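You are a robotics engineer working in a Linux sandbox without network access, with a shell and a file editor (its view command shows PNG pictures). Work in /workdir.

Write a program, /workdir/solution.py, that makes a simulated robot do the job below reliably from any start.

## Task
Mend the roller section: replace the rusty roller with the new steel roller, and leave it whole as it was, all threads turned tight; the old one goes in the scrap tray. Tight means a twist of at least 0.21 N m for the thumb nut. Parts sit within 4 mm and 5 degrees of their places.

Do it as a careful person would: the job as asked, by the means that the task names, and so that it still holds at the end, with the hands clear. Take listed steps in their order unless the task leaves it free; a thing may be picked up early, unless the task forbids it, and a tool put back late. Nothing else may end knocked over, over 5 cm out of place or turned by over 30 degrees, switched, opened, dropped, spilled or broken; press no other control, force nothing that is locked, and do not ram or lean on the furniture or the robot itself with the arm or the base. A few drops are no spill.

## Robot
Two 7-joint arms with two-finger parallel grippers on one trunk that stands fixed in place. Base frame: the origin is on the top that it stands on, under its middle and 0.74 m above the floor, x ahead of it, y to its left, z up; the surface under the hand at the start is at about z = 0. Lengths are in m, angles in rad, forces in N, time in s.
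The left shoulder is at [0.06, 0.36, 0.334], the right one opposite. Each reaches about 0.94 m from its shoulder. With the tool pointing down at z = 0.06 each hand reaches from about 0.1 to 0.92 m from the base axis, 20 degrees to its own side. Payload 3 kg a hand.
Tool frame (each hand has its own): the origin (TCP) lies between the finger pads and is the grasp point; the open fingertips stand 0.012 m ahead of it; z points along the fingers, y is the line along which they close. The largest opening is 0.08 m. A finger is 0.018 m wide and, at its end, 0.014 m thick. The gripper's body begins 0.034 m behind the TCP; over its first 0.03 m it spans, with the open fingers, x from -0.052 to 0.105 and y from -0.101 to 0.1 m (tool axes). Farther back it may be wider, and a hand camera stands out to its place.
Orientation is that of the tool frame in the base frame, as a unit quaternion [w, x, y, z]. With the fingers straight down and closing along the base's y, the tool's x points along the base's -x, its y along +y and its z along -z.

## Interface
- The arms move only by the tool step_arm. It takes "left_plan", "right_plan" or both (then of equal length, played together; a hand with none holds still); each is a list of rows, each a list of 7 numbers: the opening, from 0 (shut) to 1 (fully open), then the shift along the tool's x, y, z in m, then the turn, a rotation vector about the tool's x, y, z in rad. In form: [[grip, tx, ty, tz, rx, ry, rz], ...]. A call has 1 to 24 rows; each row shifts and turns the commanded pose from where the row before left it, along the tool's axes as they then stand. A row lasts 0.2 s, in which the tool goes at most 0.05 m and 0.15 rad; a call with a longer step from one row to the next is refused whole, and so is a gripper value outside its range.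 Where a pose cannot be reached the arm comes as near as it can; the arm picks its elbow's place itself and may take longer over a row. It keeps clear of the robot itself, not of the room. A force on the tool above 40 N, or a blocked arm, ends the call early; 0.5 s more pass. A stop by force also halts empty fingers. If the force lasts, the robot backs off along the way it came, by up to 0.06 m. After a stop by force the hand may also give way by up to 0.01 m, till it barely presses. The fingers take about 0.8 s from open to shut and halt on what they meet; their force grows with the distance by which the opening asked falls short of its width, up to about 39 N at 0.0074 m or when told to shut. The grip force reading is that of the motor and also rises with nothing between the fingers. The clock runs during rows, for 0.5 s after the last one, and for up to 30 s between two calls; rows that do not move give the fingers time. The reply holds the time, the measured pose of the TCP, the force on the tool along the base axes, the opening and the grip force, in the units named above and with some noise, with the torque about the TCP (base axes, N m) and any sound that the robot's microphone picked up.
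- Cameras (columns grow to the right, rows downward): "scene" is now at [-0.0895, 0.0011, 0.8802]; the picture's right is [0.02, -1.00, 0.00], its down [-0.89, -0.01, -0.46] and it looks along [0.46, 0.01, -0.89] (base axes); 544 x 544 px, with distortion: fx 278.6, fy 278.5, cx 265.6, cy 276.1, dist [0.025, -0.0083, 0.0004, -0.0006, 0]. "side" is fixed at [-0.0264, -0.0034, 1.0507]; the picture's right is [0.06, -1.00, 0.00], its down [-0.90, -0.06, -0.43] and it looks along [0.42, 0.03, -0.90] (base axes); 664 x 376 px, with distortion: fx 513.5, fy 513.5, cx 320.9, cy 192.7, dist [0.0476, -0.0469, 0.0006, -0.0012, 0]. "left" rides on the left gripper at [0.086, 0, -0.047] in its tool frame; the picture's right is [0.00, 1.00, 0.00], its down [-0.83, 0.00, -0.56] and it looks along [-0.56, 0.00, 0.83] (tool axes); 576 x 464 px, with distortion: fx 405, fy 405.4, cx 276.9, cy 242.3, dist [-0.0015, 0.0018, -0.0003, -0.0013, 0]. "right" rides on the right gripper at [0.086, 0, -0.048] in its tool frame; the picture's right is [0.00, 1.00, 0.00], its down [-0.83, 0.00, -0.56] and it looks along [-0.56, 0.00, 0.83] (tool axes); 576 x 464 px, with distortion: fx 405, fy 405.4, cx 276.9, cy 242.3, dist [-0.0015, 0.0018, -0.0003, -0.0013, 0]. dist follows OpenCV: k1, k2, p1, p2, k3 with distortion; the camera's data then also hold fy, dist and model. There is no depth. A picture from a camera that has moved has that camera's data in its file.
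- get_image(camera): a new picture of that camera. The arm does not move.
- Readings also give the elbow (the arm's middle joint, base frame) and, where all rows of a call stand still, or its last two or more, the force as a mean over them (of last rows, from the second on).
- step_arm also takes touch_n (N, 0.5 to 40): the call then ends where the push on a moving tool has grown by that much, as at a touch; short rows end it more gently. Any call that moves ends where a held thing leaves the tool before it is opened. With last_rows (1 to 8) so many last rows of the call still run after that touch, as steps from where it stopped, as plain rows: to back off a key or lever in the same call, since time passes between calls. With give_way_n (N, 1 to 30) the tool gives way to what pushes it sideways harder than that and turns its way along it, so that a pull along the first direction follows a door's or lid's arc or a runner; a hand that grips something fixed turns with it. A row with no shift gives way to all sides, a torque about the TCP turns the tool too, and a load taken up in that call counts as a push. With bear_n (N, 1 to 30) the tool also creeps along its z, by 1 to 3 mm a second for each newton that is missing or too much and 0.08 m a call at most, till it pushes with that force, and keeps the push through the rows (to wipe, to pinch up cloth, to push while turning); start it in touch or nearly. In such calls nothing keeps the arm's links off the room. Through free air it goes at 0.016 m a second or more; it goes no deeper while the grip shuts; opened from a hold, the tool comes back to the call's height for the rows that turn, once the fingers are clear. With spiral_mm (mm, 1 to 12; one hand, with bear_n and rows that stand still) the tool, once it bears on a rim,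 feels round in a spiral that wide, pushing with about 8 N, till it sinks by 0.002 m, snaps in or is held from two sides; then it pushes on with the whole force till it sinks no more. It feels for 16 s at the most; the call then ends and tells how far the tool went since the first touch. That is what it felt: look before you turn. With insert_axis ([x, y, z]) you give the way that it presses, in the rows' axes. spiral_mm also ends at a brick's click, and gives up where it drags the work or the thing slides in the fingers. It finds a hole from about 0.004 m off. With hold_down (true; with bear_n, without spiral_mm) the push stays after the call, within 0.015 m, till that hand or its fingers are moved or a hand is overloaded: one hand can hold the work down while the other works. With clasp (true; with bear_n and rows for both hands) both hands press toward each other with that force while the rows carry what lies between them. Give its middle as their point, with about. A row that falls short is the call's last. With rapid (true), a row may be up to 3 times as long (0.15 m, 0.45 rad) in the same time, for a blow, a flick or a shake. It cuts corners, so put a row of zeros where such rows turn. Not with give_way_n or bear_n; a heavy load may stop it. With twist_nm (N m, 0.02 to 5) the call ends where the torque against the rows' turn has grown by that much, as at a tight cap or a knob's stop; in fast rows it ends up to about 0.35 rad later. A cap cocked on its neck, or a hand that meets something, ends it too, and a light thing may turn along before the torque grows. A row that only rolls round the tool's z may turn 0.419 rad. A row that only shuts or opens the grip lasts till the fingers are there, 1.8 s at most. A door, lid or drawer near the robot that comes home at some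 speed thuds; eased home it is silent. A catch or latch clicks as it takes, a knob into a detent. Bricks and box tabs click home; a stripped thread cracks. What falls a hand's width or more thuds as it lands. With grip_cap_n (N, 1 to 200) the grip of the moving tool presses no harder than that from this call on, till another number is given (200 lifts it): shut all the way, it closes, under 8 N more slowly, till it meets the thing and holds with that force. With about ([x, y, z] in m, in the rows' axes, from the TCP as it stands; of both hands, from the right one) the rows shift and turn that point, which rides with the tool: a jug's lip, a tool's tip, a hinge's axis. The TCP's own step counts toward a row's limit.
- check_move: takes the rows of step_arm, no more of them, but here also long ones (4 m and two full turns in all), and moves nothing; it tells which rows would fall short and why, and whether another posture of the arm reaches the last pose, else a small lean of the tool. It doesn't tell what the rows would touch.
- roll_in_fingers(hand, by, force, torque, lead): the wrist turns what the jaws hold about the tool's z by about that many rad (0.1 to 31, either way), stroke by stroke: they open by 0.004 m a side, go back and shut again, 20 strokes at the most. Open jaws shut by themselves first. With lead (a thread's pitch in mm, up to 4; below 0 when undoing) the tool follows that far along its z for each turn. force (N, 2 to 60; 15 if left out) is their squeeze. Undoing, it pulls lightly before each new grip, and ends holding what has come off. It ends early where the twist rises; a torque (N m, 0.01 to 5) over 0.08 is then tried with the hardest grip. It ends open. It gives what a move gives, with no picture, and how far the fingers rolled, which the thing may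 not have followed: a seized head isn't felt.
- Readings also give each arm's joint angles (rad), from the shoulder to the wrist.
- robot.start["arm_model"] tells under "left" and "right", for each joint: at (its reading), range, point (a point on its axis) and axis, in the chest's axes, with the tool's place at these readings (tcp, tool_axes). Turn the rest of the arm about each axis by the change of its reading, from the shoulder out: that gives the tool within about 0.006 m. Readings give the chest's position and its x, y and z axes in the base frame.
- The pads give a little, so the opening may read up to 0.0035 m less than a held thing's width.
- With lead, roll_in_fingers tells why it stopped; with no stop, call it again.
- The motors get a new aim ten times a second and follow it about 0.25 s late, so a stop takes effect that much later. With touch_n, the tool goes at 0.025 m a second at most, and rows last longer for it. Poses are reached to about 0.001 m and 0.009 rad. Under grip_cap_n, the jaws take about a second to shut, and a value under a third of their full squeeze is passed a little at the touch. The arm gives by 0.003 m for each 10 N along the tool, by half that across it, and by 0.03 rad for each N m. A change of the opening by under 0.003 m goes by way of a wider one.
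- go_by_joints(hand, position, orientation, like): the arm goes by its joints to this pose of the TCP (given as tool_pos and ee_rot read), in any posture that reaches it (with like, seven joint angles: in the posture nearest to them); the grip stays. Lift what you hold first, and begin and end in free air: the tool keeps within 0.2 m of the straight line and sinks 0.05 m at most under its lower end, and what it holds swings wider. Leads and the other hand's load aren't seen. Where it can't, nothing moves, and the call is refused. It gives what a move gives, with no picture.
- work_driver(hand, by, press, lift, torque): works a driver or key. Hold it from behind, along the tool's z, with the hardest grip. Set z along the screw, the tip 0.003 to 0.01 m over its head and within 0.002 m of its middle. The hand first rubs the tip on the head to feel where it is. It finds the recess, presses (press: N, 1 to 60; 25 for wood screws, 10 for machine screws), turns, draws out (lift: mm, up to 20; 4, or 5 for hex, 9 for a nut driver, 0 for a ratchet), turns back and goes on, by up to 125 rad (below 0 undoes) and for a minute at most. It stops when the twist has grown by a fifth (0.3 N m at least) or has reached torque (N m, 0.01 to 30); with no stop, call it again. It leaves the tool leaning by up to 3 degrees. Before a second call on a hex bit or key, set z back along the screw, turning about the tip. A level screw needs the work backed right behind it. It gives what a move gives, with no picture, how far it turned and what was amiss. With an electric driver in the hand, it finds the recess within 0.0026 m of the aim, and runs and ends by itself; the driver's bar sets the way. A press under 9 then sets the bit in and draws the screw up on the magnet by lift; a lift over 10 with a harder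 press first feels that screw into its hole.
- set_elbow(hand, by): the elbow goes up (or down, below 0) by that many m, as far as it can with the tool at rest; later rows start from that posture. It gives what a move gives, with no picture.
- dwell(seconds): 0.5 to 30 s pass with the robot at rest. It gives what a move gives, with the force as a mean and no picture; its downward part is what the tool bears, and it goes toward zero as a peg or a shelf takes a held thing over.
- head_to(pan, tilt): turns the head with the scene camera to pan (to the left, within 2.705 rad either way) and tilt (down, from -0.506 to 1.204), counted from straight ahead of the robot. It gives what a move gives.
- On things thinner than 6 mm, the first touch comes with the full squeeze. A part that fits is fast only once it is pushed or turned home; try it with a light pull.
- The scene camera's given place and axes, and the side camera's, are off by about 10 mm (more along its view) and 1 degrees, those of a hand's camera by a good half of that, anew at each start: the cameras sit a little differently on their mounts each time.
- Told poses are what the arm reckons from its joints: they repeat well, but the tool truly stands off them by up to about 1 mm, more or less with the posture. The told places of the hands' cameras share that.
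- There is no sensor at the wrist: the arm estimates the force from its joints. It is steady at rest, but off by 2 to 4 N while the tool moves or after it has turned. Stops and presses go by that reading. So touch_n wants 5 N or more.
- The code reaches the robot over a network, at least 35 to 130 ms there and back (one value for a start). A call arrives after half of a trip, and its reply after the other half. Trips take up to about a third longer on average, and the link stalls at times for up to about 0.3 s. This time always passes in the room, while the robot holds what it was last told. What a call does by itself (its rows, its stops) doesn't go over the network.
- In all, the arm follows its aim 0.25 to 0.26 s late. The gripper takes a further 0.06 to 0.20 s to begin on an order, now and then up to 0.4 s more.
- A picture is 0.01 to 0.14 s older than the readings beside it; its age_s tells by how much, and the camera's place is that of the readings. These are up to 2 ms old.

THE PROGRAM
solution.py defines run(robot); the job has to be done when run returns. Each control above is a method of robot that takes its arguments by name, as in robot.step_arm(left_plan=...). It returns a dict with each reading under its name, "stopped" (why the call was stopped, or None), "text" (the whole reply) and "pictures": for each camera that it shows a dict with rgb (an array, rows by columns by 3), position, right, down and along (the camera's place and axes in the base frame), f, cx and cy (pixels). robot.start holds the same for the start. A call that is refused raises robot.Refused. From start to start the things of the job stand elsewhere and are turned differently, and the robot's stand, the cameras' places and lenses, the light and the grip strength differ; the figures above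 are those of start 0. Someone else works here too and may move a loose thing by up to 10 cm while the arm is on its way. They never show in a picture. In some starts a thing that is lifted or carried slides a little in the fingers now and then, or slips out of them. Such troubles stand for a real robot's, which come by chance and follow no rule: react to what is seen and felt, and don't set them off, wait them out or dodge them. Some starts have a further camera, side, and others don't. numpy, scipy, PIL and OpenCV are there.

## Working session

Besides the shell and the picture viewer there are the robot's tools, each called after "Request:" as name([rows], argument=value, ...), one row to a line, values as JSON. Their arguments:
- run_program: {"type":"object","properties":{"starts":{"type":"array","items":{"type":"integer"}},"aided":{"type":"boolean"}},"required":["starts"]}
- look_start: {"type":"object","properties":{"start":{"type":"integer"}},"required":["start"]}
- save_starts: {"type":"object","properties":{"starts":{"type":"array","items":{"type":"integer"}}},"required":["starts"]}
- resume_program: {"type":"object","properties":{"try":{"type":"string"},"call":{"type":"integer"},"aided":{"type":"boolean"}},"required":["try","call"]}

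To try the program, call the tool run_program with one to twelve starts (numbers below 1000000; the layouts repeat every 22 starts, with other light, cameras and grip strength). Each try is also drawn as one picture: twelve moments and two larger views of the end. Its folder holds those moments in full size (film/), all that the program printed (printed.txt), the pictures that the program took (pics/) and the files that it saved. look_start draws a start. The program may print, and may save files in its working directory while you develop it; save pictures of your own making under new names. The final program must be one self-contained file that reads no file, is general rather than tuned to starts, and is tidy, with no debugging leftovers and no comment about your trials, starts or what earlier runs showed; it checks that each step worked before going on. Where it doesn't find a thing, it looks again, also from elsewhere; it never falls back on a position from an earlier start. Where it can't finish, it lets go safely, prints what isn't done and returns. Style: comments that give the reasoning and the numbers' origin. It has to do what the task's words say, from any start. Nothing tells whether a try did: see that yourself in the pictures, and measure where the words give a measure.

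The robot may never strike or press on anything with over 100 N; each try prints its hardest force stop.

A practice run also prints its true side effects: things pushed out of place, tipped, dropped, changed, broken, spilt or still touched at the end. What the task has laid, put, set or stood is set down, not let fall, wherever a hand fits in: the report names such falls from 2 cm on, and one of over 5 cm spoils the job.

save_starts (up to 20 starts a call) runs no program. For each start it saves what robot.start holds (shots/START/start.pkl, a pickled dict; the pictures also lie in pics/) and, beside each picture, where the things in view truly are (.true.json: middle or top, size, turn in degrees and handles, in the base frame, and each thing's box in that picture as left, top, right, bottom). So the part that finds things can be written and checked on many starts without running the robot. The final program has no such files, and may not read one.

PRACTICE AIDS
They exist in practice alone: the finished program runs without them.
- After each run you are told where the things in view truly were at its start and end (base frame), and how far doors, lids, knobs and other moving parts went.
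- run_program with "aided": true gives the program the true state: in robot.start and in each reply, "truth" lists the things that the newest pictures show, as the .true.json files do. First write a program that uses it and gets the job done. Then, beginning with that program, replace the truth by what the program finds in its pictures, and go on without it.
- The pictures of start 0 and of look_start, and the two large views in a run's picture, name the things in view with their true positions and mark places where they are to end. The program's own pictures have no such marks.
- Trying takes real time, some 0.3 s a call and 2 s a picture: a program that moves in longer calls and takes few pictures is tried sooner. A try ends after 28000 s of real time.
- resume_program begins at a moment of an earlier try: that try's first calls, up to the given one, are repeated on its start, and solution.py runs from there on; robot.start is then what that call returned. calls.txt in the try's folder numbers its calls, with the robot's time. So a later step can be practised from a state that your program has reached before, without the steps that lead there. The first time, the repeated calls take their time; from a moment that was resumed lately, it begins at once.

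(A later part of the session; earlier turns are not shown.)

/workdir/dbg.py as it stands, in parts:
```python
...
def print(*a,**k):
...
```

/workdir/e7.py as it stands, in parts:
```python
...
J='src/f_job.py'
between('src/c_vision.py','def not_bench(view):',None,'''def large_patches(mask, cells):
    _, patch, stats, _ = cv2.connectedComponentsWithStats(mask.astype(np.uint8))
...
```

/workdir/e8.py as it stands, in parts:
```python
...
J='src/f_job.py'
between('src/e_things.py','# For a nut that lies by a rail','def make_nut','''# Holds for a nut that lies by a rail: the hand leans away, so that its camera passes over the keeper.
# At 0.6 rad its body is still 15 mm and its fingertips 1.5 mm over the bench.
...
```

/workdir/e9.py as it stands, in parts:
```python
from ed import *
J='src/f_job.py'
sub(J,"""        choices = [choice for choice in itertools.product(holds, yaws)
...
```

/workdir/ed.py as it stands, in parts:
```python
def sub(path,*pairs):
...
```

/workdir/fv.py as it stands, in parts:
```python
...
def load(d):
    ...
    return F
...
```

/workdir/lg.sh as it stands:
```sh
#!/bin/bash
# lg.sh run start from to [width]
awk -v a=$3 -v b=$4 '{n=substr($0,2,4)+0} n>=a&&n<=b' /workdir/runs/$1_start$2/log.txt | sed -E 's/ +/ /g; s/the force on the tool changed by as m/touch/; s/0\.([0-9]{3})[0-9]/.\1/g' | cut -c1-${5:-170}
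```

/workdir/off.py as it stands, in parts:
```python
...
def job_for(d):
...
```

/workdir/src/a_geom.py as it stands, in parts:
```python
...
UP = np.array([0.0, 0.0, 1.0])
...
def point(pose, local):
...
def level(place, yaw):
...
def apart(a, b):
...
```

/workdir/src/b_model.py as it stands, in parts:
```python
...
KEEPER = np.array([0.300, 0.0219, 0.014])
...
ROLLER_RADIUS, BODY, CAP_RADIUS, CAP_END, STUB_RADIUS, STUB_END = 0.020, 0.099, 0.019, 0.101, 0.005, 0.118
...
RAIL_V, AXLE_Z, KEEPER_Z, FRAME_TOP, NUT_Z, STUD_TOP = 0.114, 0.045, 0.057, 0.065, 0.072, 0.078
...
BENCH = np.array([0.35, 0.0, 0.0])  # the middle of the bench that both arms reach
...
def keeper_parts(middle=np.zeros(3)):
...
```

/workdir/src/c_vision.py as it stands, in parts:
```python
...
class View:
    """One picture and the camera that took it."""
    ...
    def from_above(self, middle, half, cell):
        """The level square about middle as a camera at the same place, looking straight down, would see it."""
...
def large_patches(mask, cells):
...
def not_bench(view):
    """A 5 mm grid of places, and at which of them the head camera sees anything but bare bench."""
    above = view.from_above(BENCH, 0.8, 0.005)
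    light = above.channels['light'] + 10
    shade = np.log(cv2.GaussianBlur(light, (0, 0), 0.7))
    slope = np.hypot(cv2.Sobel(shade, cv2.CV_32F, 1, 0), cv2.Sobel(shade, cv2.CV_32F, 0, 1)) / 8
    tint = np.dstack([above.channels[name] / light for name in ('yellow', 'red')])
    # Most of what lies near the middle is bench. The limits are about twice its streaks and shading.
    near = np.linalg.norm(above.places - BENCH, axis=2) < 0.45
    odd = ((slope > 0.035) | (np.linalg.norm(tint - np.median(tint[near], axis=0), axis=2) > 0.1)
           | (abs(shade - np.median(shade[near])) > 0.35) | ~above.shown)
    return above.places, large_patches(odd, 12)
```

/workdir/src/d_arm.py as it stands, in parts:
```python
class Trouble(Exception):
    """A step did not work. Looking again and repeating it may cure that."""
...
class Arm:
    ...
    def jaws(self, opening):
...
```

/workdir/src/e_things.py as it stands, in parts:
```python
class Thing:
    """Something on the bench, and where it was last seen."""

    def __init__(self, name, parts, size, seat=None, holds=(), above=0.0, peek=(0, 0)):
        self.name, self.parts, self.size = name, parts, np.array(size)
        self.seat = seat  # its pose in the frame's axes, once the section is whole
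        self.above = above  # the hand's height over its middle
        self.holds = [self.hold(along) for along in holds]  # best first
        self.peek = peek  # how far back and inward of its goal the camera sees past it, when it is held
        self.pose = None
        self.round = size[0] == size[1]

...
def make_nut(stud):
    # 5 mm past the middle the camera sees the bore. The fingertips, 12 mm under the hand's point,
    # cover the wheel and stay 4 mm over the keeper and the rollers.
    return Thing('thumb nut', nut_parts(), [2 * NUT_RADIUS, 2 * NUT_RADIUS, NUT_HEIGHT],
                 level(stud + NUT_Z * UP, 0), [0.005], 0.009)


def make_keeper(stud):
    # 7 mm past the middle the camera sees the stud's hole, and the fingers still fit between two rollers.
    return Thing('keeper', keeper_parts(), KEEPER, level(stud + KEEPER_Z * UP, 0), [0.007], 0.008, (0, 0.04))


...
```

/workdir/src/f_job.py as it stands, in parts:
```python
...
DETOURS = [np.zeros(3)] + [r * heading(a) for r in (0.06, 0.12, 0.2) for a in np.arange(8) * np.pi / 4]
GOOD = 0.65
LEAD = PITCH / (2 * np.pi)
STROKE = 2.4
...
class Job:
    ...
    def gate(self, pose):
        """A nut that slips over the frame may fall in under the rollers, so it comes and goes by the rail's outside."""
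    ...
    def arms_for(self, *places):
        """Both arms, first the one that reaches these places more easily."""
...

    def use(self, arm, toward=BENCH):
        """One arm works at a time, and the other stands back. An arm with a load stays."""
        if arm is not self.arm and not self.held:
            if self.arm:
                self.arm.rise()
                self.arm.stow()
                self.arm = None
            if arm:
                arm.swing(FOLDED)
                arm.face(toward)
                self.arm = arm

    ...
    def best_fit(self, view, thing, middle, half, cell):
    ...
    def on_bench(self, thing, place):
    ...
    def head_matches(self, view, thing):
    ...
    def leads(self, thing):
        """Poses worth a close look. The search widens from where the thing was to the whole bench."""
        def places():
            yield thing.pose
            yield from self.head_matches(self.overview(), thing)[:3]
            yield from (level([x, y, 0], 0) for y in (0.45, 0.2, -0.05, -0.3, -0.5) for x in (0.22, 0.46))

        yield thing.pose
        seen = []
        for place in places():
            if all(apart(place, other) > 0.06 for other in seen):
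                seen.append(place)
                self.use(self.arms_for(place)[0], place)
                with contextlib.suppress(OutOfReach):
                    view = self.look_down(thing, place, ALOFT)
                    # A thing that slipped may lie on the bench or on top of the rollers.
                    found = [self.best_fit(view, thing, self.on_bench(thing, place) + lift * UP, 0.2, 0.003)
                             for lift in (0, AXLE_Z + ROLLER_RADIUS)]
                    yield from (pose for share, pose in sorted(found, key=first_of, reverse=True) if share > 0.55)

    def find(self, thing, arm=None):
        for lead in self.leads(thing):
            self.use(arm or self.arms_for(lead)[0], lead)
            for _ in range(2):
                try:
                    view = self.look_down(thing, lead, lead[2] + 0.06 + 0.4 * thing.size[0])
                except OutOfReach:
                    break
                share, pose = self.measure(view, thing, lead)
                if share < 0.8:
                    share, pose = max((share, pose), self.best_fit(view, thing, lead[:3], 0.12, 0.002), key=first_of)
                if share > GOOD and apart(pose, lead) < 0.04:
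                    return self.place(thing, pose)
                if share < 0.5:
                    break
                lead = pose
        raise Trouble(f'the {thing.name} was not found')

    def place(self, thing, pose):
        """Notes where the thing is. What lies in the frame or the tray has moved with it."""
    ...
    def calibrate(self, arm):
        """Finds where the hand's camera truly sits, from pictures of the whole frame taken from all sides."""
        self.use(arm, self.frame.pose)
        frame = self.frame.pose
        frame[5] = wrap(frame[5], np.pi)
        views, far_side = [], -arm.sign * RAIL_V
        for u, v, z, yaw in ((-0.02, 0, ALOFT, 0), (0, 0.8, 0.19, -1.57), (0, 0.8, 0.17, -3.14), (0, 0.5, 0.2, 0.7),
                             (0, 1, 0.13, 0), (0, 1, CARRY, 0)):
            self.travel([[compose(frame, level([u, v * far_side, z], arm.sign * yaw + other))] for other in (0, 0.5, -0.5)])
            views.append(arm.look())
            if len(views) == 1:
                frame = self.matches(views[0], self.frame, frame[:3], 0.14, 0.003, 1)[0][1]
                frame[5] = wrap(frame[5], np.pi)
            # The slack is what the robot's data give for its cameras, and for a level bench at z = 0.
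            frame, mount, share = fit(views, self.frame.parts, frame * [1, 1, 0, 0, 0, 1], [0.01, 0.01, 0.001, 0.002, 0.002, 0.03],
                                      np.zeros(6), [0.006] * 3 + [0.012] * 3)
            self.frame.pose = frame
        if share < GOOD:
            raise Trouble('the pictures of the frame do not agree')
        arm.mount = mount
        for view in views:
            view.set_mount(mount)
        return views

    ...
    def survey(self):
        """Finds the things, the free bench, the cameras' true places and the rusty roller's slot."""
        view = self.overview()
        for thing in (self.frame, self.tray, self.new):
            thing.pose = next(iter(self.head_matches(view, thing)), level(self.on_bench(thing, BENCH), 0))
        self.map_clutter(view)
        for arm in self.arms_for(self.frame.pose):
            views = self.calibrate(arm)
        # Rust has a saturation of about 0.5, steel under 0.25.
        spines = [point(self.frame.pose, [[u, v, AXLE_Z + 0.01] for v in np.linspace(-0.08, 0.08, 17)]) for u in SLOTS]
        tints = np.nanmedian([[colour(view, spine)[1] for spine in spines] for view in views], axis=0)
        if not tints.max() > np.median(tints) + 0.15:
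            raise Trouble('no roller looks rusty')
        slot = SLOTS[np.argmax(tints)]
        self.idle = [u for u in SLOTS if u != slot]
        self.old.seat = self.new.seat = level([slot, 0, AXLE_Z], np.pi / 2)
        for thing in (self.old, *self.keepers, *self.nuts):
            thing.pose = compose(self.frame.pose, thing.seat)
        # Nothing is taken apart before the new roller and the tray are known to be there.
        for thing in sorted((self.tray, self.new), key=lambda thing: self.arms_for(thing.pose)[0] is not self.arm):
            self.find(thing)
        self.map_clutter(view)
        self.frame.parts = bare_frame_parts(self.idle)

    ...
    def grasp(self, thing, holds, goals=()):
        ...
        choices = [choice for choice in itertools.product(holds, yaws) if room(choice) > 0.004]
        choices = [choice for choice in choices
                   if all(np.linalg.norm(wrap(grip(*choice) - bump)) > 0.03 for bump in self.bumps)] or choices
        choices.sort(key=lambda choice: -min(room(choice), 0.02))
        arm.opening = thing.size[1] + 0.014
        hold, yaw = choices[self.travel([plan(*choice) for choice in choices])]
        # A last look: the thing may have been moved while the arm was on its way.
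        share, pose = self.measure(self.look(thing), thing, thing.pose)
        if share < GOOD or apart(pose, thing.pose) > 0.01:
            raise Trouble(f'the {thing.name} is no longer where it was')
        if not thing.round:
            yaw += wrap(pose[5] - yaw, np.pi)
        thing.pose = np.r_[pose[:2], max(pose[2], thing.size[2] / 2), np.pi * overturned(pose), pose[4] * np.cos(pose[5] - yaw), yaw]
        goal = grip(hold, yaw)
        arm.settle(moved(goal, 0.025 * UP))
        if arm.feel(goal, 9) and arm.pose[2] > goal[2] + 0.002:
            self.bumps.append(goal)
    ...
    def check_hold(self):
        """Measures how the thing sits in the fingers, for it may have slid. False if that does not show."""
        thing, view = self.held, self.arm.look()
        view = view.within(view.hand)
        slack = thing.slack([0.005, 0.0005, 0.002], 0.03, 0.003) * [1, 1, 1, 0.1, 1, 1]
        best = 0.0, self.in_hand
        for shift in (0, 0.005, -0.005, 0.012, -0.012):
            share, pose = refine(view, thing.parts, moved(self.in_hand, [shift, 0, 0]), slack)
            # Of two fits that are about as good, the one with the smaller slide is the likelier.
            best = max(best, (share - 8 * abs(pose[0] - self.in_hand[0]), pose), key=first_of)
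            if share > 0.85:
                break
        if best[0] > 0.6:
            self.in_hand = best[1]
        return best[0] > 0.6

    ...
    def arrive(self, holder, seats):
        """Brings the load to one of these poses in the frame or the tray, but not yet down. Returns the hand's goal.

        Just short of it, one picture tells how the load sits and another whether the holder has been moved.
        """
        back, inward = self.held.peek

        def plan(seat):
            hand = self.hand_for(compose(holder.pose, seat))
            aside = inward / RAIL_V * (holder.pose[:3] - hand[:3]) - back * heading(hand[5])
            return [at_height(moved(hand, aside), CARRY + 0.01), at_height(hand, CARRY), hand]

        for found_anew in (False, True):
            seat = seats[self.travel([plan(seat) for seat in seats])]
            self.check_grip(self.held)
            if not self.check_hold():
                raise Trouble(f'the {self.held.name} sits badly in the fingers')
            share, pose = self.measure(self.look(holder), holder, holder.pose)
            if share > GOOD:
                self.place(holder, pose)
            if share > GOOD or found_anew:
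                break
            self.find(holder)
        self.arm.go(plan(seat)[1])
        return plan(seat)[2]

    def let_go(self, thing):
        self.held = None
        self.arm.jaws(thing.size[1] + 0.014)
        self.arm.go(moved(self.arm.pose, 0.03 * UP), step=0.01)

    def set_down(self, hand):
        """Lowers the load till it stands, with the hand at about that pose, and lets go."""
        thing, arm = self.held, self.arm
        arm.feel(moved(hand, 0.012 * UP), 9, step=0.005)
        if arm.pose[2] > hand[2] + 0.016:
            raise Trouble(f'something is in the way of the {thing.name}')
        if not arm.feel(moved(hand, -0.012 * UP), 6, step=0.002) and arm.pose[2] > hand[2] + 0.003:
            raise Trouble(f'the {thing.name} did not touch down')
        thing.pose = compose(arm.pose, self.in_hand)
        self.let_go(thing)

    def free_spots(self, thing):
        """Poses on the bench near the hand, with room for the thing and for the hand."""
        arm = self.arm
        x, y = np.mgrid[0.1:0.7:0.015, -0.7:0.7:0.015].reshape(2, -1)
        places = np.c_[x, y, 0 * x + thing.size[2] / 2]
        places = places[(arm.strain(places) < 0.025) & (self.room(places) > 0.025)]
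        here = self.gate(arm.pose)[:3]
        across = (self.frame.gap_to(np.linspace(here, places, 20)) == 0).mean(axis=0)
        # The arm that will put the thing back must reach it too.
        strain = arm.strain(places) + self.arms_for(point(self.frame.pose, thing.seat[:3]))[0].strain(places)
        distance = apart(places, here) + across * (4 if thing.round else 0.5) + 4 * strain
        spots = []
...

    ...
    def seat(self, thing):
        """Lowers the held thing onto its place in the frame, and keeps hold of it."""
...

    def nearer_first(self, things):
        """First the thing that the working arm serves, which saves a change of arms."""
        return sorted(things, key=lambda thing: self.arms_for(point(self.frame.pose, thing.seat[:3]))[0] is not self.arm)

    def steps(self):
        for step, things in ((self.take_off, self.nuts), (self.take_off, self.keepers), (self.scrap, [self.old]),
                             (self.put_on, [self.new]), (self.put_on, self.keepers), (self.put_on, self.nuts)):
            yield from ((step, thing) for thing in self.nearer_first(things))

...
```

```bash
cd /workdir && cat > t31.py <<'E'
import re,sys,glob,numpy as np,collections
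S=collections.defaultdict(list)
for f in sum((glob.glob(f'runs/{r}_start*/log.txt') for r in sys.argv[1:]),[]):
    for l in open(f):
        m=re.match(r'\[ *(\d+) +\d+\] +(measure|check_hold|best_fit) +([a-z ]+?) (?:True |False )?(-?\d\.\d\d) .*ERR \[([^\]]*)\]',l)
        if m:
            e=np.array(m.group(5).split(),float); good=np.hypot(*e[:2])<4
            S[m.group(3),m.group(2),good].append((float(m.group(4)),f.split('/')[1]+':'+m.group(1)))
for k in sorted(S):
    v=sorted(S[k],reverse=not k[2]); print(k,len(v),'median %.2f'%np.median([a for a,_ in v]),' '.join('%.2f(%s)'%(a,b.replace('_start','/')) for a,b in v[:5]))
E
python3 t31.py 020 028 029
```

```text
('frame', 'measure', np.True_) 35 median 0.93 0.71(029/162:361) 0.77(020/132:368) 0.78(029/154:379) 0.80(020/151:381) 0.80(029/156:381)
('keeper', 'best_fit', np.True_) 1 median 0.78 0.78(029/165:388)
('keeper', 'check_hold', np.True_) 39 median 0.96 0.91(029/154:420) 0.93(020/151:469) 0.93(029/156:422) 0.93(029/157:426) 0.93(029/162:402)
('keeper', 'measure', np.False_) 2 median 0.64 0.76(029/165:383) 0.51(029/165:388)
('keeper', 'measure', np.True_) 108 median 1.00 0.97(020/132:237) 0.97(020/143:205) 0.97(020/143:248) 0.97(020/151:220) 0.97(020/151:399)
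('new roller', 'best_fit', np.False_) 121 median 0.56 0.91(020/136:84) 0.90(020/136:559) 0.82(029/158:71) 0.76(020/136:797) 0.76(020/136:596)
('new roller', 'best_fit', np.True_) 41 median 0.59 0.56(020/136:1003) 0.56(020/136:438) 0.56(020/136:910) 0.56(020/136:947) 0.57(020/136:1015)
('new roller', 'check_hold', np.True_) 9 median 0.95 0.45(020/132:334) 0.47(020/132:330) 0.92(029/154:378) 0.94(020/132:367) 0.95(029/165:351)
('new roller', 'measure', np.False_) 65 median 0.47 0.76(029/157:78) 0.72(020/136:459) 0.70(020/136:962) 0.70(020/136:662) 0.63(020/136:84)
('new roller', 'measure', np.True_) 49 median 0.83 0.55(020/136:910) 0.55(020/136:941) 0.56(020/136:438) 0.57(020/136:1015) 0.57(020/136:413)
('rusty roller', 'best_fit', np.False_) 34 median 0.59 0.80(020/143:410) 0.69(020/143:471) 0.67(020/143:546) 0.66(020/143:398) 0.65(020/143:509)
('rusty roller', 'check_hold', np.True_) 10 median 0.98 0.76(029/156:340) 0.84(029/154:333) 0.91(020/136:329) 0.98(020/132:290) 0.98(020/143:302)
('rusty roller', 'measure', np.False_) 18 median 0.54 0.65(020/143:428) 0.61(020/143:521) 0.61(020/143:515) 0.61(020/143:410) 0.59(020/143:608)
('rusty roller', 'measure', np.True_) 33 median 0.95 0.81(029/156:319) 0.86(020/143:639) 0.87(029/154:343) 0.87(029/156:350) 0.87(029/162:326)
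('scrap tray', 'best_fit', np.True_) 1 median 0.78 0.78(020/135:66)
('scrap tray', 'measure', np.True_) 24 median 0.96 0.76(020/144:328) 0.77(029/165:301) 0.78(020/136:330) 0.78(020/143:303) 0.79(020/135:66)
('thumb nut', 'best_fit', np.False_) 1 median 0.17 0.17(020/144:612)
('thumb nut', 'best_fit', np.True_) 16 median 0.77 0.63(020/144:580) 0.69(020/140:161) 0.73(029/157:226) 0.74(020/135:204) 0.74(020/135:226)
('thumb nut', 'check_hold', np.True_) 16 median 0.91 0.83(029/156:572) 0.84(020/151:582) 0.85(029/154:511) 0.85(029/162:548) 0.88(020/144:528)
('thumb nut', 'measure', np.False_) 8 median 0.00 0.10(020/132:580) 0.00(029/157:129) 0.00(029/154:607) 0.00(029/154:576) 0.00(028/144:582)
('thumb nut', 'measure', np.True_) 170 median 0.93 0.00(020/134:207) 0.00(020/135:210) 0.00(020/135:221) 0.00(020/135:232) 0.00(020/135:243)
```

```bash
cd /workdir && ./lg.sh 029 158 1 100 200| grep -v unreach; echo; ./lg.sh 029 157 1 100 200| grep -v unreach
```

```text
[ 9 19] survey -
[ 9 19] overview -
[ 11 20] head_matches frame [0.27 0.12 0.16] ERR [-2. -6. 0.] 0.2 tilt 0 ; [0.39 0.14 0.21] ERR [114. 14. 0.] 3.2 tilt 0
[ 11 20] head_matches scrap tray [ 0.26 -0.22 1.54] ; [ 0.26 -0.13 1.6 ] 
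[ 11 20] head_matches new roller 
[ 34 77] calibrate right share 0.94 mount [-.001 .001 -.001 -.006 -.000 .000] frame [ .275 .129 -.000 -.000 .000 .150] ERR [-0.7 -0.4 -0.1] -0.4 tilt 0
[ 62 133] calibrate left share 0.94 mount [ .005 .007 -.004 -.001 .005 .008] frame [ .275 .129 -.000 .000 .000 .154] ERR [-0.3 -0.4 -0.2] -0.2 tilt 0
[ 65 138] measure scrap tray 1.00 [ .264 -.214 .019 0. -0. 1.5724] d [ 2.8 9.1 -0.6 0. -0. 27.6] ERR [-0.2 0.1 -0.6] 0.1 tilt 0 | 0:176/176
[ 68 141] measure new roller 0.00 [.348 .007 .015 0. .067 .110] d [ -1.2 7.8 -4.9 0. 67.8 110.2] ERR [ 35.8 -128.2 -29.9] 87.3 tilt 0 | 0:0/33 1:0/2 2:56/56 4:0/7
[ 68 141] best_fit new roller 0.37 [ .359 -.096 .018 0. -.001 1.5767] ERR [ 46.5 -232.1 -26.7] -8.7 tilt 0
[ 71 149] best_fit new roller 0.54 [ .206 -.182 .021 0. -.004 1.5757] ERR [ 41.2 -295.9 -23.5] -8.7 tilt 0
[ 71 149] best_fit new roller 0.82 [ .369 .163 .077 -0. .023 1.7413] ERR [-17.7 16.7 32.6] 0.8 tilt 0
[ 83 182] measure new roller 0.00 [ .371 0.159 .072 -0. .013 1.7162] d [ 2.3 -4.7 -5.5 -0. -10.5 -25.1] ERR [-15.3 12. 27.1] -0.7 tilt 0 | 0:60/64 1:1/14 2:3/66 3:10/14 4:3/10 5:3/11
[ 83 182] best_fit new roller 0.54 [.347 .119 .074 0. .001 1.7226] ERR [ 34.2 -16.2 29.2] -0.3 tilt 0
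[ 86 189] measure new roller 0.47 [.341 .111 .083 0. 0.018 1.7155] d [-5.4 -8. 9.7 0. 16.7 -7.2] ERR [ 28.8 -24.2 38.8] -0.7 tilt 0 | 0:61/72 1:2/15 2:52/71 3:0/15 4:3/11 5:0/11
[ 86 189] best_fit new roller 0.58 [ .263 .161 .110 -0. 0.013 1.7205] ERR [-49.1 25.7 65.1] -0.4 tilt 0
[ 86 189] overview right
[ 93 207] head_matches new roller 
[ 100 226] best_fit new roller 0.81 [ 0.256 .429 .023 0. -.011 2.1717] ERR [ 0. 1.3 -4.4] 0.4 tilt 0
[ 100 226] best_fit new roller 0.48 [ .244 .411 .079 -0. -.003 2.1671] ERR [-11.6 -16.2 51.7] 0.2 tilt 0

[ 10 20] survey -
[ 10 20] overview -
[ 12 21] head_matches frame [0.29 0.09 0.11] ERR [9. 3. 0.] 0.1 tilt 0 ; [0.4 0.1 0.21] ERR [117. 19. 0.] 6.2 tilt 0
[ 12 21] head_matches scrap tray [ 0.32 -0.14 0. ] ; [ 0.35 -0.14 0. ] 
[ 12 21] head_matches new roller [0.35 0.39 1.88] ERR [-4. 5. -8.] 1.8 tilt 0
[ 35 76] calibrate right share 0.93 mount [ .003 .001 .002 0.005 -0.006 -0.004 ] frame [ .284 .085 0. -.000 0.001 .097] ERR [-0.7 0.4 0. ] -0.4 tilt 0
[ 63 135] calibrate left share 0.94 mount [-.004 .000 0.004 -.001 -.000 .000] frame [ .283 .085 .000 -.000 .001 0.104 ] ERR [-1.4 0.1 0.3] -0.0 tilt 0
[ 66 138] measure scrap tray 1.00 [ .311 -.143 .019 -.000 .000 -.005] d [-10.3 -3.9 -0.3 -0.1 0.3 -5.5] ERR [-1.3 0.1 -0.3] -0.3 tilt 0 | 0:182/182
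[ 78 169] measure new roller 0.76 [ .361 .396 0.016 0. -.017 1.8505] d [ 8.9 3.5 -4. 0. -17.9 -30.8] ERR [ 4.9 8.5 -12. ] 0.0 tilt 0 | 0:60/63 1:12/13 2:53/63 3:1/12 4:6/10 5:9/11
[ 78 169] best_fit new roller 0.81 [ .357 .388 0.027 -0. -.003 1.84 ] ERR [ 0.2 0.5 -1. ] -0.6 tilt 0
[ 78 169] take_off thumb nut right
[ 81 177] measure thumb nut 0.87 [ .273 .198 .071 0.001 -0.002 0.104 ] d [ 1.6 0.3 -0.6 1.1 -3.3 0. ] ERR [ 0.4 -0.1 -0.3] 0.0 tilt 0 | 0:46/57 2:15/15
[ 84 180] measure thumb nut 0.84 [ .273 .198 .071 -.000 -.000 0.104 ] d [-0.1 0.1 0.1 -1.6 1.5 -0. ] ERR [ 0.4 -0.1 -0.3] 0.0 tilt 0 | 0:48/63 2:16/16
[ 94 189] grasp thumb nut [ .273 .198 .080 .001 -.004 1.6684] in [ 0. -0. -0.009 0. 0. -0. ] gap .029 F 39.0 q [ 1. 0.5 0.2 2. -0.2 0.6 -0.3]
[ 94 189] unscrew thumb nut right
```

```bash
cd /workdir && cat ed.py && python3 - <<'E'
from ed import *
sub('src/c_vision.py',
"""    odd = ((slope > 0.035) | (np.linalg.norm(tint - np.median(tint[near], axis=0), axis=2) > 0.1)
           | (abs(shade - np.median(shade[near])) > 0.35) | ~above.shown)
""",
"""    tint -= np.median(tint[near], axis=0)
    odd = (slope > 0.035) | (np.linalg.norm(tint, axis=2) > 0.1) | (abs(shade - np.median(shade[near])) > 0.35) | ~above.shown
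    # The safety goggles are clear but for their blue strap, and reach up to 0.09 m beyond it.
    strap = large_patches(tint[..., 0] < -0.3, 12)
    odd |= cv2.distanceTransform(np.uint8(~strap), cv2.DIST_L2, 5) < 0.09 / 0.005
""")
sub('src/e_things.py',
"def __init__(self, name, parts, size, seat=None, holds=(), above=0.0, peek=(0, 0)):",
"def __init__(self, name, parts, size, seat=None, holds=(), above=0.0, peek=(0, 0), good=0.65):",
"""        self.pose = None
""","""        self.good = good  # the share of its outline that must fit a picture
        self.pose, self.slipped = None, False
""",
"level(stud + NUT_Z * UP, 0), [0.005], 0.009)","level(stud + NUT_Z * UP, 0), [0.005], 0.009, good=0.6)",
"""    return Thing('keeper', keeper_parts(), KEEPER, level(stud + KEEPER_Z * UP, 0), [0.007], 0.008, (0, 0.04))""",
"""    # Its long edges alone make up to 0.79 of a close outline, and fit anywhere along it.
    return Thing('keeper', keeper_parts(), KEEPER, level(stud + KEEPER_Z * UP, 0), [0.007], 0.008, (0, 0.04), 0.83)""")
sub('src/f_job.py',
"GOOD = 0.65\n","",
"if share > GOOD and apart(pose, lead) < 0.04:","if share > thing.good and apart(pose, lead) < 0.04:",
"                if share < 0.8:\n","                if share < max(thing.good, 0.8):\n",
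"        if share < GOOD:\n            raise Trouble('the pictures of the frame","        if share < self.frame.good:\n            raise Trouble('the pictures of the frame",
"if share < GOOD or apart(pose, thing.pose) > 0.01:","if share < thing.good or apart(pose, thing.pose) > 0.01:",
"""            if share > GOOD:
                self.place(holder, pose)
            if share > GOOD or found_anew:""","""            if share > holder.good:
                self.place(holder, pose)
            if share > holder.good or found_anew:""",
"""        if best[0] > 0.6:
            self.in_hand = best[1]
        return best[0] > 0.6""","""        if seen := best[0] > thing.good - 0.05:
            self.in_hand = best[1]
        return seen""",
"""        def places():
            yield thing.pose
""","""        last = [] if thing.pose is None else [thing.pose]

        def places():
            yield from last
""",
"""        yield thing.pose
        seen = []""","""        yield from last
        seen = []""",
"""                    # A thing that slipped may lie on the bench or on top of the rollers.
                    found = [self.best_fit(view, thing, self.on_bench(thing, place) + lift * UP, 0.2, 0.003)
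                             for lift in (0, AXLE_Z + ROLLER_RADIUS)]""",
"""                    # A thing that slipped may also lie on top of the rollers.
                    found = [self.best_fit(view, thing, self.on_bench(thing, place) + lift * UP, 0.2, 0.003)
                             for lift in [0] + [FRAME_TOP] * thing.slipped]""",
"""        for thing in (self.frame, self.tray, self.new):
            thing.pose = next(iter(self.head_matches(view, thing)), level(self.on_bench(thing, BENCH), 0))
""","""        self.frame.pose = next(iter(self.head_matches(view, self.frame)), level(BENCH, 0))
        for thing in (self.tray, self.new):
            thing.pose = next(iter(self.head_matches(view, thing)), None)
""",
"""        for thing in sorted((self.tray, self.new), key=lambda thing: self.arms_for(thing.pose)[0] is not self.arm):
""","""        for thing in sorted((self.tray, self.new), key=lambda thing: thing.pose is None or not self.serves(thing.pose)):
""",
"""    def use(self, arm, toward=BENCH):""","""    def serves(self, place):
        \"\"\"True if the working arm is the better one for that place, which saves a change of arms.\"\"\"
        return self.arms_for(place)[0] is self.arm

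    def use(self, arm, toward=BENCH):""",
"""    def nearer_first(self, things):
        \"\"\"First the thing that the working arm serves, which saves a change of arms.\"\"\"
        return sorted(things, key=lambda thing: self.arms_for(point(self.frame.pose, thing.seat[:3]))[0] is not self.arm)

""","",
"""            yield from ((step, thing) for thing in self.nearer_first(things))""",
"""            for thing in sorted(things, key=lambda thing: not self.serves(point(self.frame.pose, thing.seat[:3]))):
                yield step, thing""",
"""            self.held = None
        if not self.held:
            arm.jaws(min""","""            self.held.slipped, self.held = True, None
        if not self.held:
            arm.jaws(min""",
"""        if arm.pose[2] > hand[2] + 0.016:
""","""        if arm.pose[2] > hand[2] + 0.016:
            self.bumps.append(hand)
""",
"""        here = self.gate(arm.pose)[:3]
""","""        for bump in self.bumps:
            places = places[apart(places, bump) > 0.08]
        here = self.gate(arm.pose)[:3]
""")
E
grep -n GOOD src/*.py; ./mk.sh dbg.py; head -20 fv.py; python3 t30.py
```

```text
def sub(path,*pairs):
    s=open(path).read()
    for a,b in zip(pairs[::2],pairs[1::2]):
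        assert s.count(a)==1,(path,s.count(a),a)
        s=s.replace(a,b)
    open(path,'w').write(s)
def between(path,a,b,new):
    s=open(path).read(); i=s.index(a); j=s.index(b,i+1) if b else len(s)
    open(path,'w').write(s[:i]+new+s[j:])
1504 solution.py
import pickle,json,glob,sys,time
import numpy as np,cv2
from mont import mont
for f in sorted(glob.glob('/workdir/src/*.py')): exec(open(f).read())
np.set_printoptions(precision=4,suppress=True,linewidth=200)
NAMES=['frame','tray','old','new','nut0','nut1','keeper0','keeper1']
def load(d):
    F=pickle.load(open(d+'/fits.pkl','rb'))
    for f in F: f['dir']=d; f['name']=NAMES[f['thing'][0]] if f['thing'] else '?'
    return F
def picture(d,call,cam):
    calls=[int(l.split()[0]) for l in open(d+'/calls.txt') if 'get_image' in l]
    pics=sorted((p for p in glob.glob(d+'/pics/*.png') if '/000_' not in p),key=lambda p:int(p.split('/')[-1].split('_')[0]))
    p=pics[calls.index(call)]; assert cam in p
    j=json.load(open(p[:-4]+'.json')); j['rgb']=cv2.imread(p)[...,::-1].copy()
    return j
def partsof(f,i):
    return [bare_frame_parts(f['idle']) if f['idle'] else whole_frame_parts(),tray_parts(),roller_parts(),roller_parts(),nut_parts(),nut_parts(),keeper_parts(),keeper_parts()][i]
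def view_of(f,occl=True):
    v=View(picture(f['dir'],*f['shot']),f['mount']); v.hand=compose(v.told,f['in_camera'])
```

View /workdir/v/a.png

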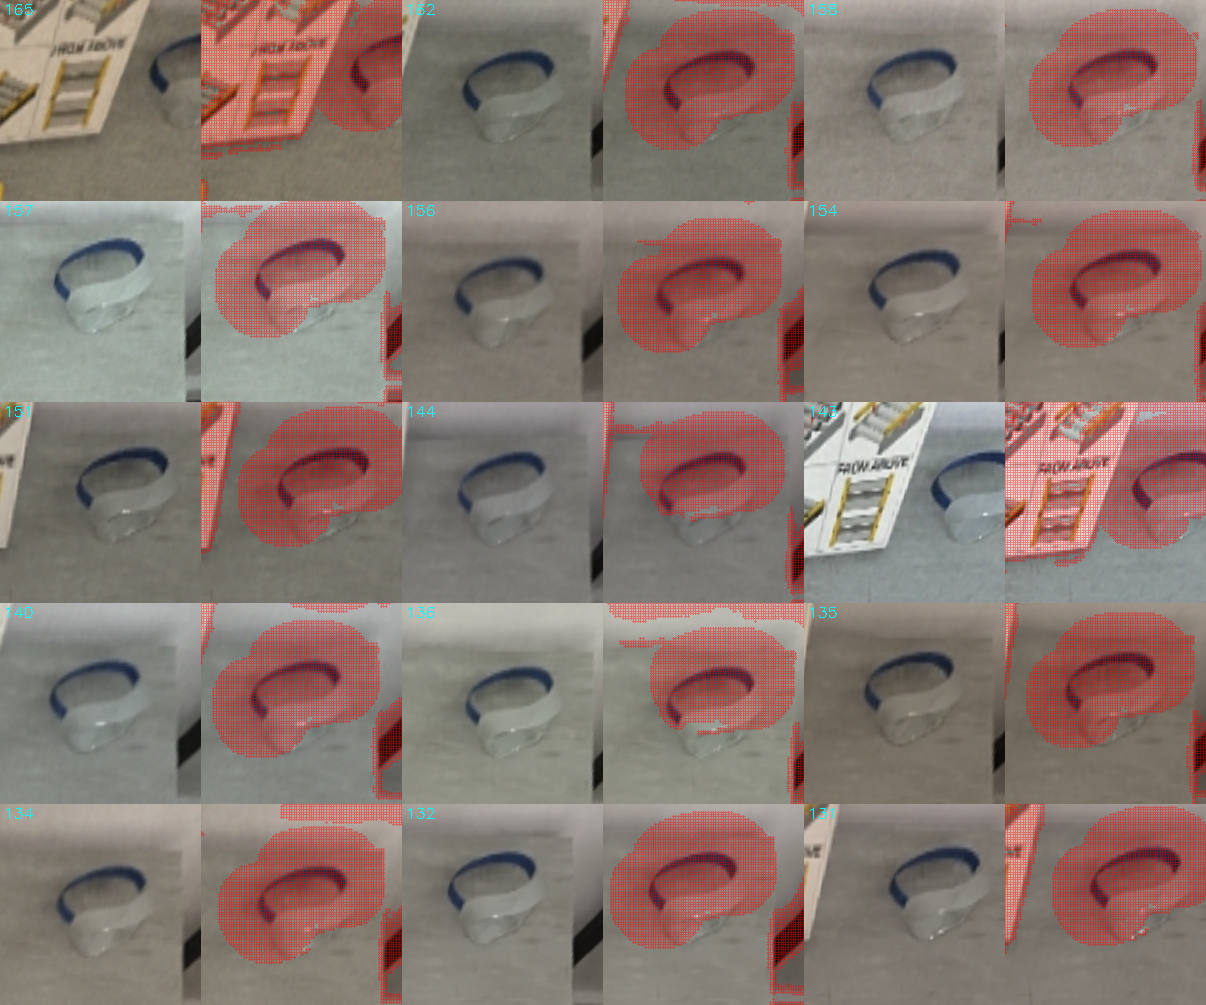

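```bash
cd /workdir && cat > t32.py <<'E'
from off import *
import glob,os,lay
ds=sorted(d for d in glob.glob('runs/0[12]*_start*') if os.path.exists(d+'/fits.pkl') and os.path.exists(d+'/calls.txt'))
views=[];seen=set()
for d in ds[::-1]:
    L=int(d.split('start')[-1])
    if L in seen: continue
    try: job,view,L=job_for(d)
    except Exception as e: continue
    seen.add(L); views.append((L,view))
for s in range(40):
    st=pickle.load(open(f'shots/{s}/start.pkl','rb')); views.append((-s,View(st['pictures']['scene'],np.zeros(6))))
for thr in (-0.3,-0.22,-0.17):
  print(thr)
  for L,view in views:
    above=view.from_above(BENCH,0.8,0.005); light=above.channels['light']+10
    t=above.channels['yellow']/light; near=np.linalg.norm(above.places-BENCH,axis=2)<0.45; t-=np.median(t[near])
    m=large_patches((t<thr)&above.shown,6); P=above.places[m]
    g=(P[:,0]>0.55)&(P[:,1]<-0.2)
    o=P[~g&(P[:,0]<0.72)&(P[:,0]>0.05)&(abs(P[:,1])<0.75)]
    if len(o) or (L>0 and thr!=-0.17): print(L,'xmin %.3f'%P[g,0].min() if g.any() else '-',len(o),o[::max(len(o)//2,1),:2].round(2).tolist()[:3],end=' | ')
  print()
E
python3 t32.py
```

```text
-0.3
165 xmin 0.705 0 [] | 162 xmin 0.670 0 [] | 158 xmin 0.675 0 [] | 157 xmin 0.695 0 [] | 156 xmin 0.665 0 [] | 154 xmin 0.675 0 [] | 151 xmin 0.680 0 [] | 144 xmin 0.575 0 [] | 143 xmin 0.675 0 [] | 140 xmin 0.660 0 [] | 136 xmin 0.650 0 [] | 135 xmin 0.680 0 [] | 134 xmin 0.650 0 [] | 132 xmin 0.680 0 [] | 131 xmin 0.685 0 [] | 129 xmin 0.710 0 [] | 126 xmin 0.685 0 [] | 122 xmin 0.555 0 [] | 121 xmin 0.700 0 [] | 114 xmin 0.680 0 [] | 111 xmin 0.675 0 [] | 110 xmin 0.720 0 [] | 4 xmin 0.585 0 [] | 19 xmin 0.685 0 [] | 12 xmin 0.555 0 [] | 11 xmin 0.690 0 [] | 1 xmin 0.655 0 [] | 
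-0.22
165 xmin 0.705 0 [] | 162 xmin 0.670 0 [] | 158 xmin 0.670 0 [] | 157 xmin 0.690 0 [] | 156 xmin 0.660 0 [] | 154 xmin 0.675 0 [] | 151 xmin 0.675 0 [] | 144 xmin 0.570 0 [] | 143 xmin 0.670 0 [] | 140 xmin 0.655 0 [] | 136 xmin 0.650 0 [] | 135 xmin 0.675 0 [] | 134 xmin 0.650 0 [] | 132 xmin 0.675 0 [] | 131 xmin 0.680 0 [] | 129 xmin 0.710 0 [] | 126 xmin 0.685 0 [] | 122 xmin 0.555 0 [] | 121 xmin 0.695 0 [] | 114 xmin 0.675 0 [] | 111 xmin 0.670 0 [] | 110 xmin 0.715 0 [] | 4 xmin 0.575 0 [] | 19 xmin 0.680 0 [] | 12 xmin 0.555 0 [] | 11 xmin 0.685 0 [] | 1 xmin 0.655 0 [] | 
-0.17
165 xmin 0.700 85 [[0.06, 0.04], [0.07, 0.01], [0.05, -0.02]] | 162 xmin 0.665 46 [[0.05, 0.02], [0.05, -0.0]] | 158 xmin 0.670 50 [[0.05, 0.01], [0.06, -0.01]] | 157 xmin 0.685 78 [[0.05, 0.02], [0.07, 0.0]] | 156 xmin 0.660 49 [[0.05, 0.02], [0.06, 0.0], [0.07, -0.02]] | 154 xmin 0.670 56 [[0.05, 0.01], [0.05, -0.01]] | 151 xmin 0.675 68 [[0.05, 0.0], [0.08, -0.02]] | 144 xmin 0.570 45 [[0.05, 0.02], [0.06, -0.0], [0.06, -0.02]] | 143 xmin 0.670 71 [[0.05, 0.04], [0.07, 0.02], [0.09, 0.0]] | 140 xmin 0.655 33 [[0.05, 0.04], [0.05, 0.02], [0.05, -0.0]] | 136 xmin 0.645 32 [[0.05, 0.02], [0.05, -0.0]] | 135 xmin 0.670 56 [[0.05, 0.02], [0.05, 0.0]] | 134 xmin 0.645 38 [[0.05, 0.02], [0.06, -0.0]] | 132 xmin 0.675 76 [[0.05, 0.04], [0.09, 0.02]] | 131 xmin 0.680 60 [[0.05, 0.02], [0.08, 0.0]] | 129 xmin 0.705 81 [[0.05, 0.02], [0.05, -0.0], [0.09, -0.02]] | 126 xmin 0.680 53 [[0.05, 0.01], [0.07, -0.01], [0.08, -0.03]] | 122 xmin 0.555 18 [[0.05, 0.03], [0.05, 0.0]] | 121 xmin 0.695 69 [[0.05, 0.0], [0.06, -0.02], [0.07, -0.04]] | 114 xmin 0.670 42 [[0.05, 0.01], [0.06, -0.01]] | 111 xmin 0.670 55 [[0.05, 0.0], [0.05, -0.02], [0.08, -0.03]] | 110 xmin 0.715 90 [[0.05, -0.0], [0.08, -0.02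]] | 4 xmin 0.565 66 [[0.05, 0.03], [0.06, 0.01]] | 19 xmin 0.680 38 [[0.05, 0.0], [0.05, -0.02]] | 12 xmin 0.555 45 [[0.05, 0.01], [0.06, -0.01], [0.07, -0.03]] | 11 xmin 0.685 56 [[0.05, 0.02], [0.08, -0.0]] | 1 xmin 0.650 39 [[0.05, 0.04], [0.06, 0.02], [0.07, 0.0]] | 0 xmin 0.680 62 [[0.05, 0.03], [0.07, 0.01]] | 0 xmin 0.680 62 [[0.05, 0.03], [0.07, 0.01]] | -1 xmin 0.650 43 [[0.05, 0.04], [0.06, 0.02], [0.07, 0.0]] | -2 xmin 0.655 44 [[0.05, 0.03], [0.07, 0.01]] | -3 xmin 0.680 49 [[0.05, 0.02], [0.05, 0.0], [0.05, -0.02]] | -4 xmin 0.660 62 [[0.05, 0.03], [0.07, 0.01]] | -5 xmin 0.715 108 [[0.05, 0.0], [0.08, -0.02]] | -6 xmin 0.715 89 [[0.05, 0.02], [0.08, -0.0], [0.05, -0.03]] | -7 xmin 0.765 89 [[0.05, 0.04], [0.07, 0.01], [0.09, -0.01]] | -8 xmin 0.715 103 [[0.05, 0.03], [0.09, 0.0], [0.07, -0.02]] | -9 xmin 0.685 55 [[0.05, 0.02], [0.08, 0.0], [0.08, -0.02]] | -10 xmin 0.665 53 [[0.05, 0.01], [0.07, -0.01], [0.08, -0.03]] | -11 xmin 0.680 57 [[0.05, 0.02], [0.06, -0.0], [0.06, -0.02]] | -12 xmin 0.670 45 [[0.05, 0.0], [0.06, -0.02], [0.07, -0.04]] | -13 xmin 0.700 85 [[0.05, 0.03], [0.05, 0.0], [0.06, -0.02]] | -14 xmin 0.660 53 [[0.05, 0.02], [0.07, 0.0], [0.08, -0.02]] | -15 xmin 0.705 85 [[0.05, 0.02], [0.09, -0.0], [0.08, -0.03]] | -16 xmin 0.685 101 [[0.05, 0.03], [0.07, 0.0], [0.05, -0.02]] | -17 xmin 0.695 104 [[0.05, 0.06], [0.11, 0.04]] | -18 xmin 0.670 53 [[0.05, 0.02], [0.07, 0.0], [0.07, -0.02]] | -19 xmin 0.680 46 [[0.05, 0.0], [0.06, -0.02]] | -20 xmin 0.670 51 [[0.05, 0.03], [0.06, 0.01], [0.06, -0.01]] | -21 xmin 0.675 46 [[0.05, 0.02], [0.07, -0.0]] | -22 xmin 0.685 38 [[0.05, 0.02], [0.07, 0.0]] | -23 xmin 0.660 52 [[0.05, 0.02], [0.07, -0.0]] | -24 xmin 0.725 93 [[0.05, -0.0], [0.1, -0.02], [0.09, -0.05]] | -25 xmin 0.665 72 [[0.05, 0.04],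 [0.07, 0.02]] | -26 xmin 0.655 39 [[0.05, 0.02], [0.05, -0.01], [0.07, -0.03]] | -27 xmin 0.675 61 [[0.05, -0.02], [0.07, -0.04], [0.08, -0.06]] | -28 xmin 0.665 42 [[0.05, 0.03], [0.06, 0.01]] | -29 xmin 0.650 23 [[0.05, 0.04], [0.06, 0.02], [0.06, 0.0]] | -30 xmin 0.695 86 [[0.05, 0.02], [0.07, 0.0]] | -31 xmin 0.665 56 [[0.05, 0.02], [0.07, 0.0]] | -32 xmin 0.660 65 [[0.05, 0.02], [0.05, 0.0], [0.07, -0.02]] | -33 xmin 0.660 27 [[0.05, 0.01], [0.05, -0.01], [0.06, -0.02]] | -34 xmin 0.675 61 [[0.05, 0.02], [0.06, 0.0], [0.08, -0.02]] | -35 xmin 0.680 64 [[0.05, 0.03], [0.06, 0.01]] | -36 xmin 0.700 80 [[0.05, 0.02], [0.07, 0.0]] | -37 xmin 0.655 42 [[0.05, 0.0], [0.06, -0.02]] | -38 xmin 0.680 62 [[0.05, 0.04], [0.07, 0.02]] | -39 xmin 0.675 70 [[0.05, 0.02], [0.07, 0.0]] | 
```

```bash
cd /workdir && python3 - <<'E'
from ed import *
sub('src/c_vision.py',"reach up to 0.09 m","reach up to 0.1 m","large_patches(tint[..., 0] < -0.3, 12)","large_patches(tint[..., 0] < -0.23, 6)","< 0.09 / 0.005","< 0.1 / 0.005")
E
./mk.sh dbg.py; python3 t29.py 029_start157 029_start158 020_start144 020_start136 029_start165 029_start162
```

```text
1504 solution.py
```

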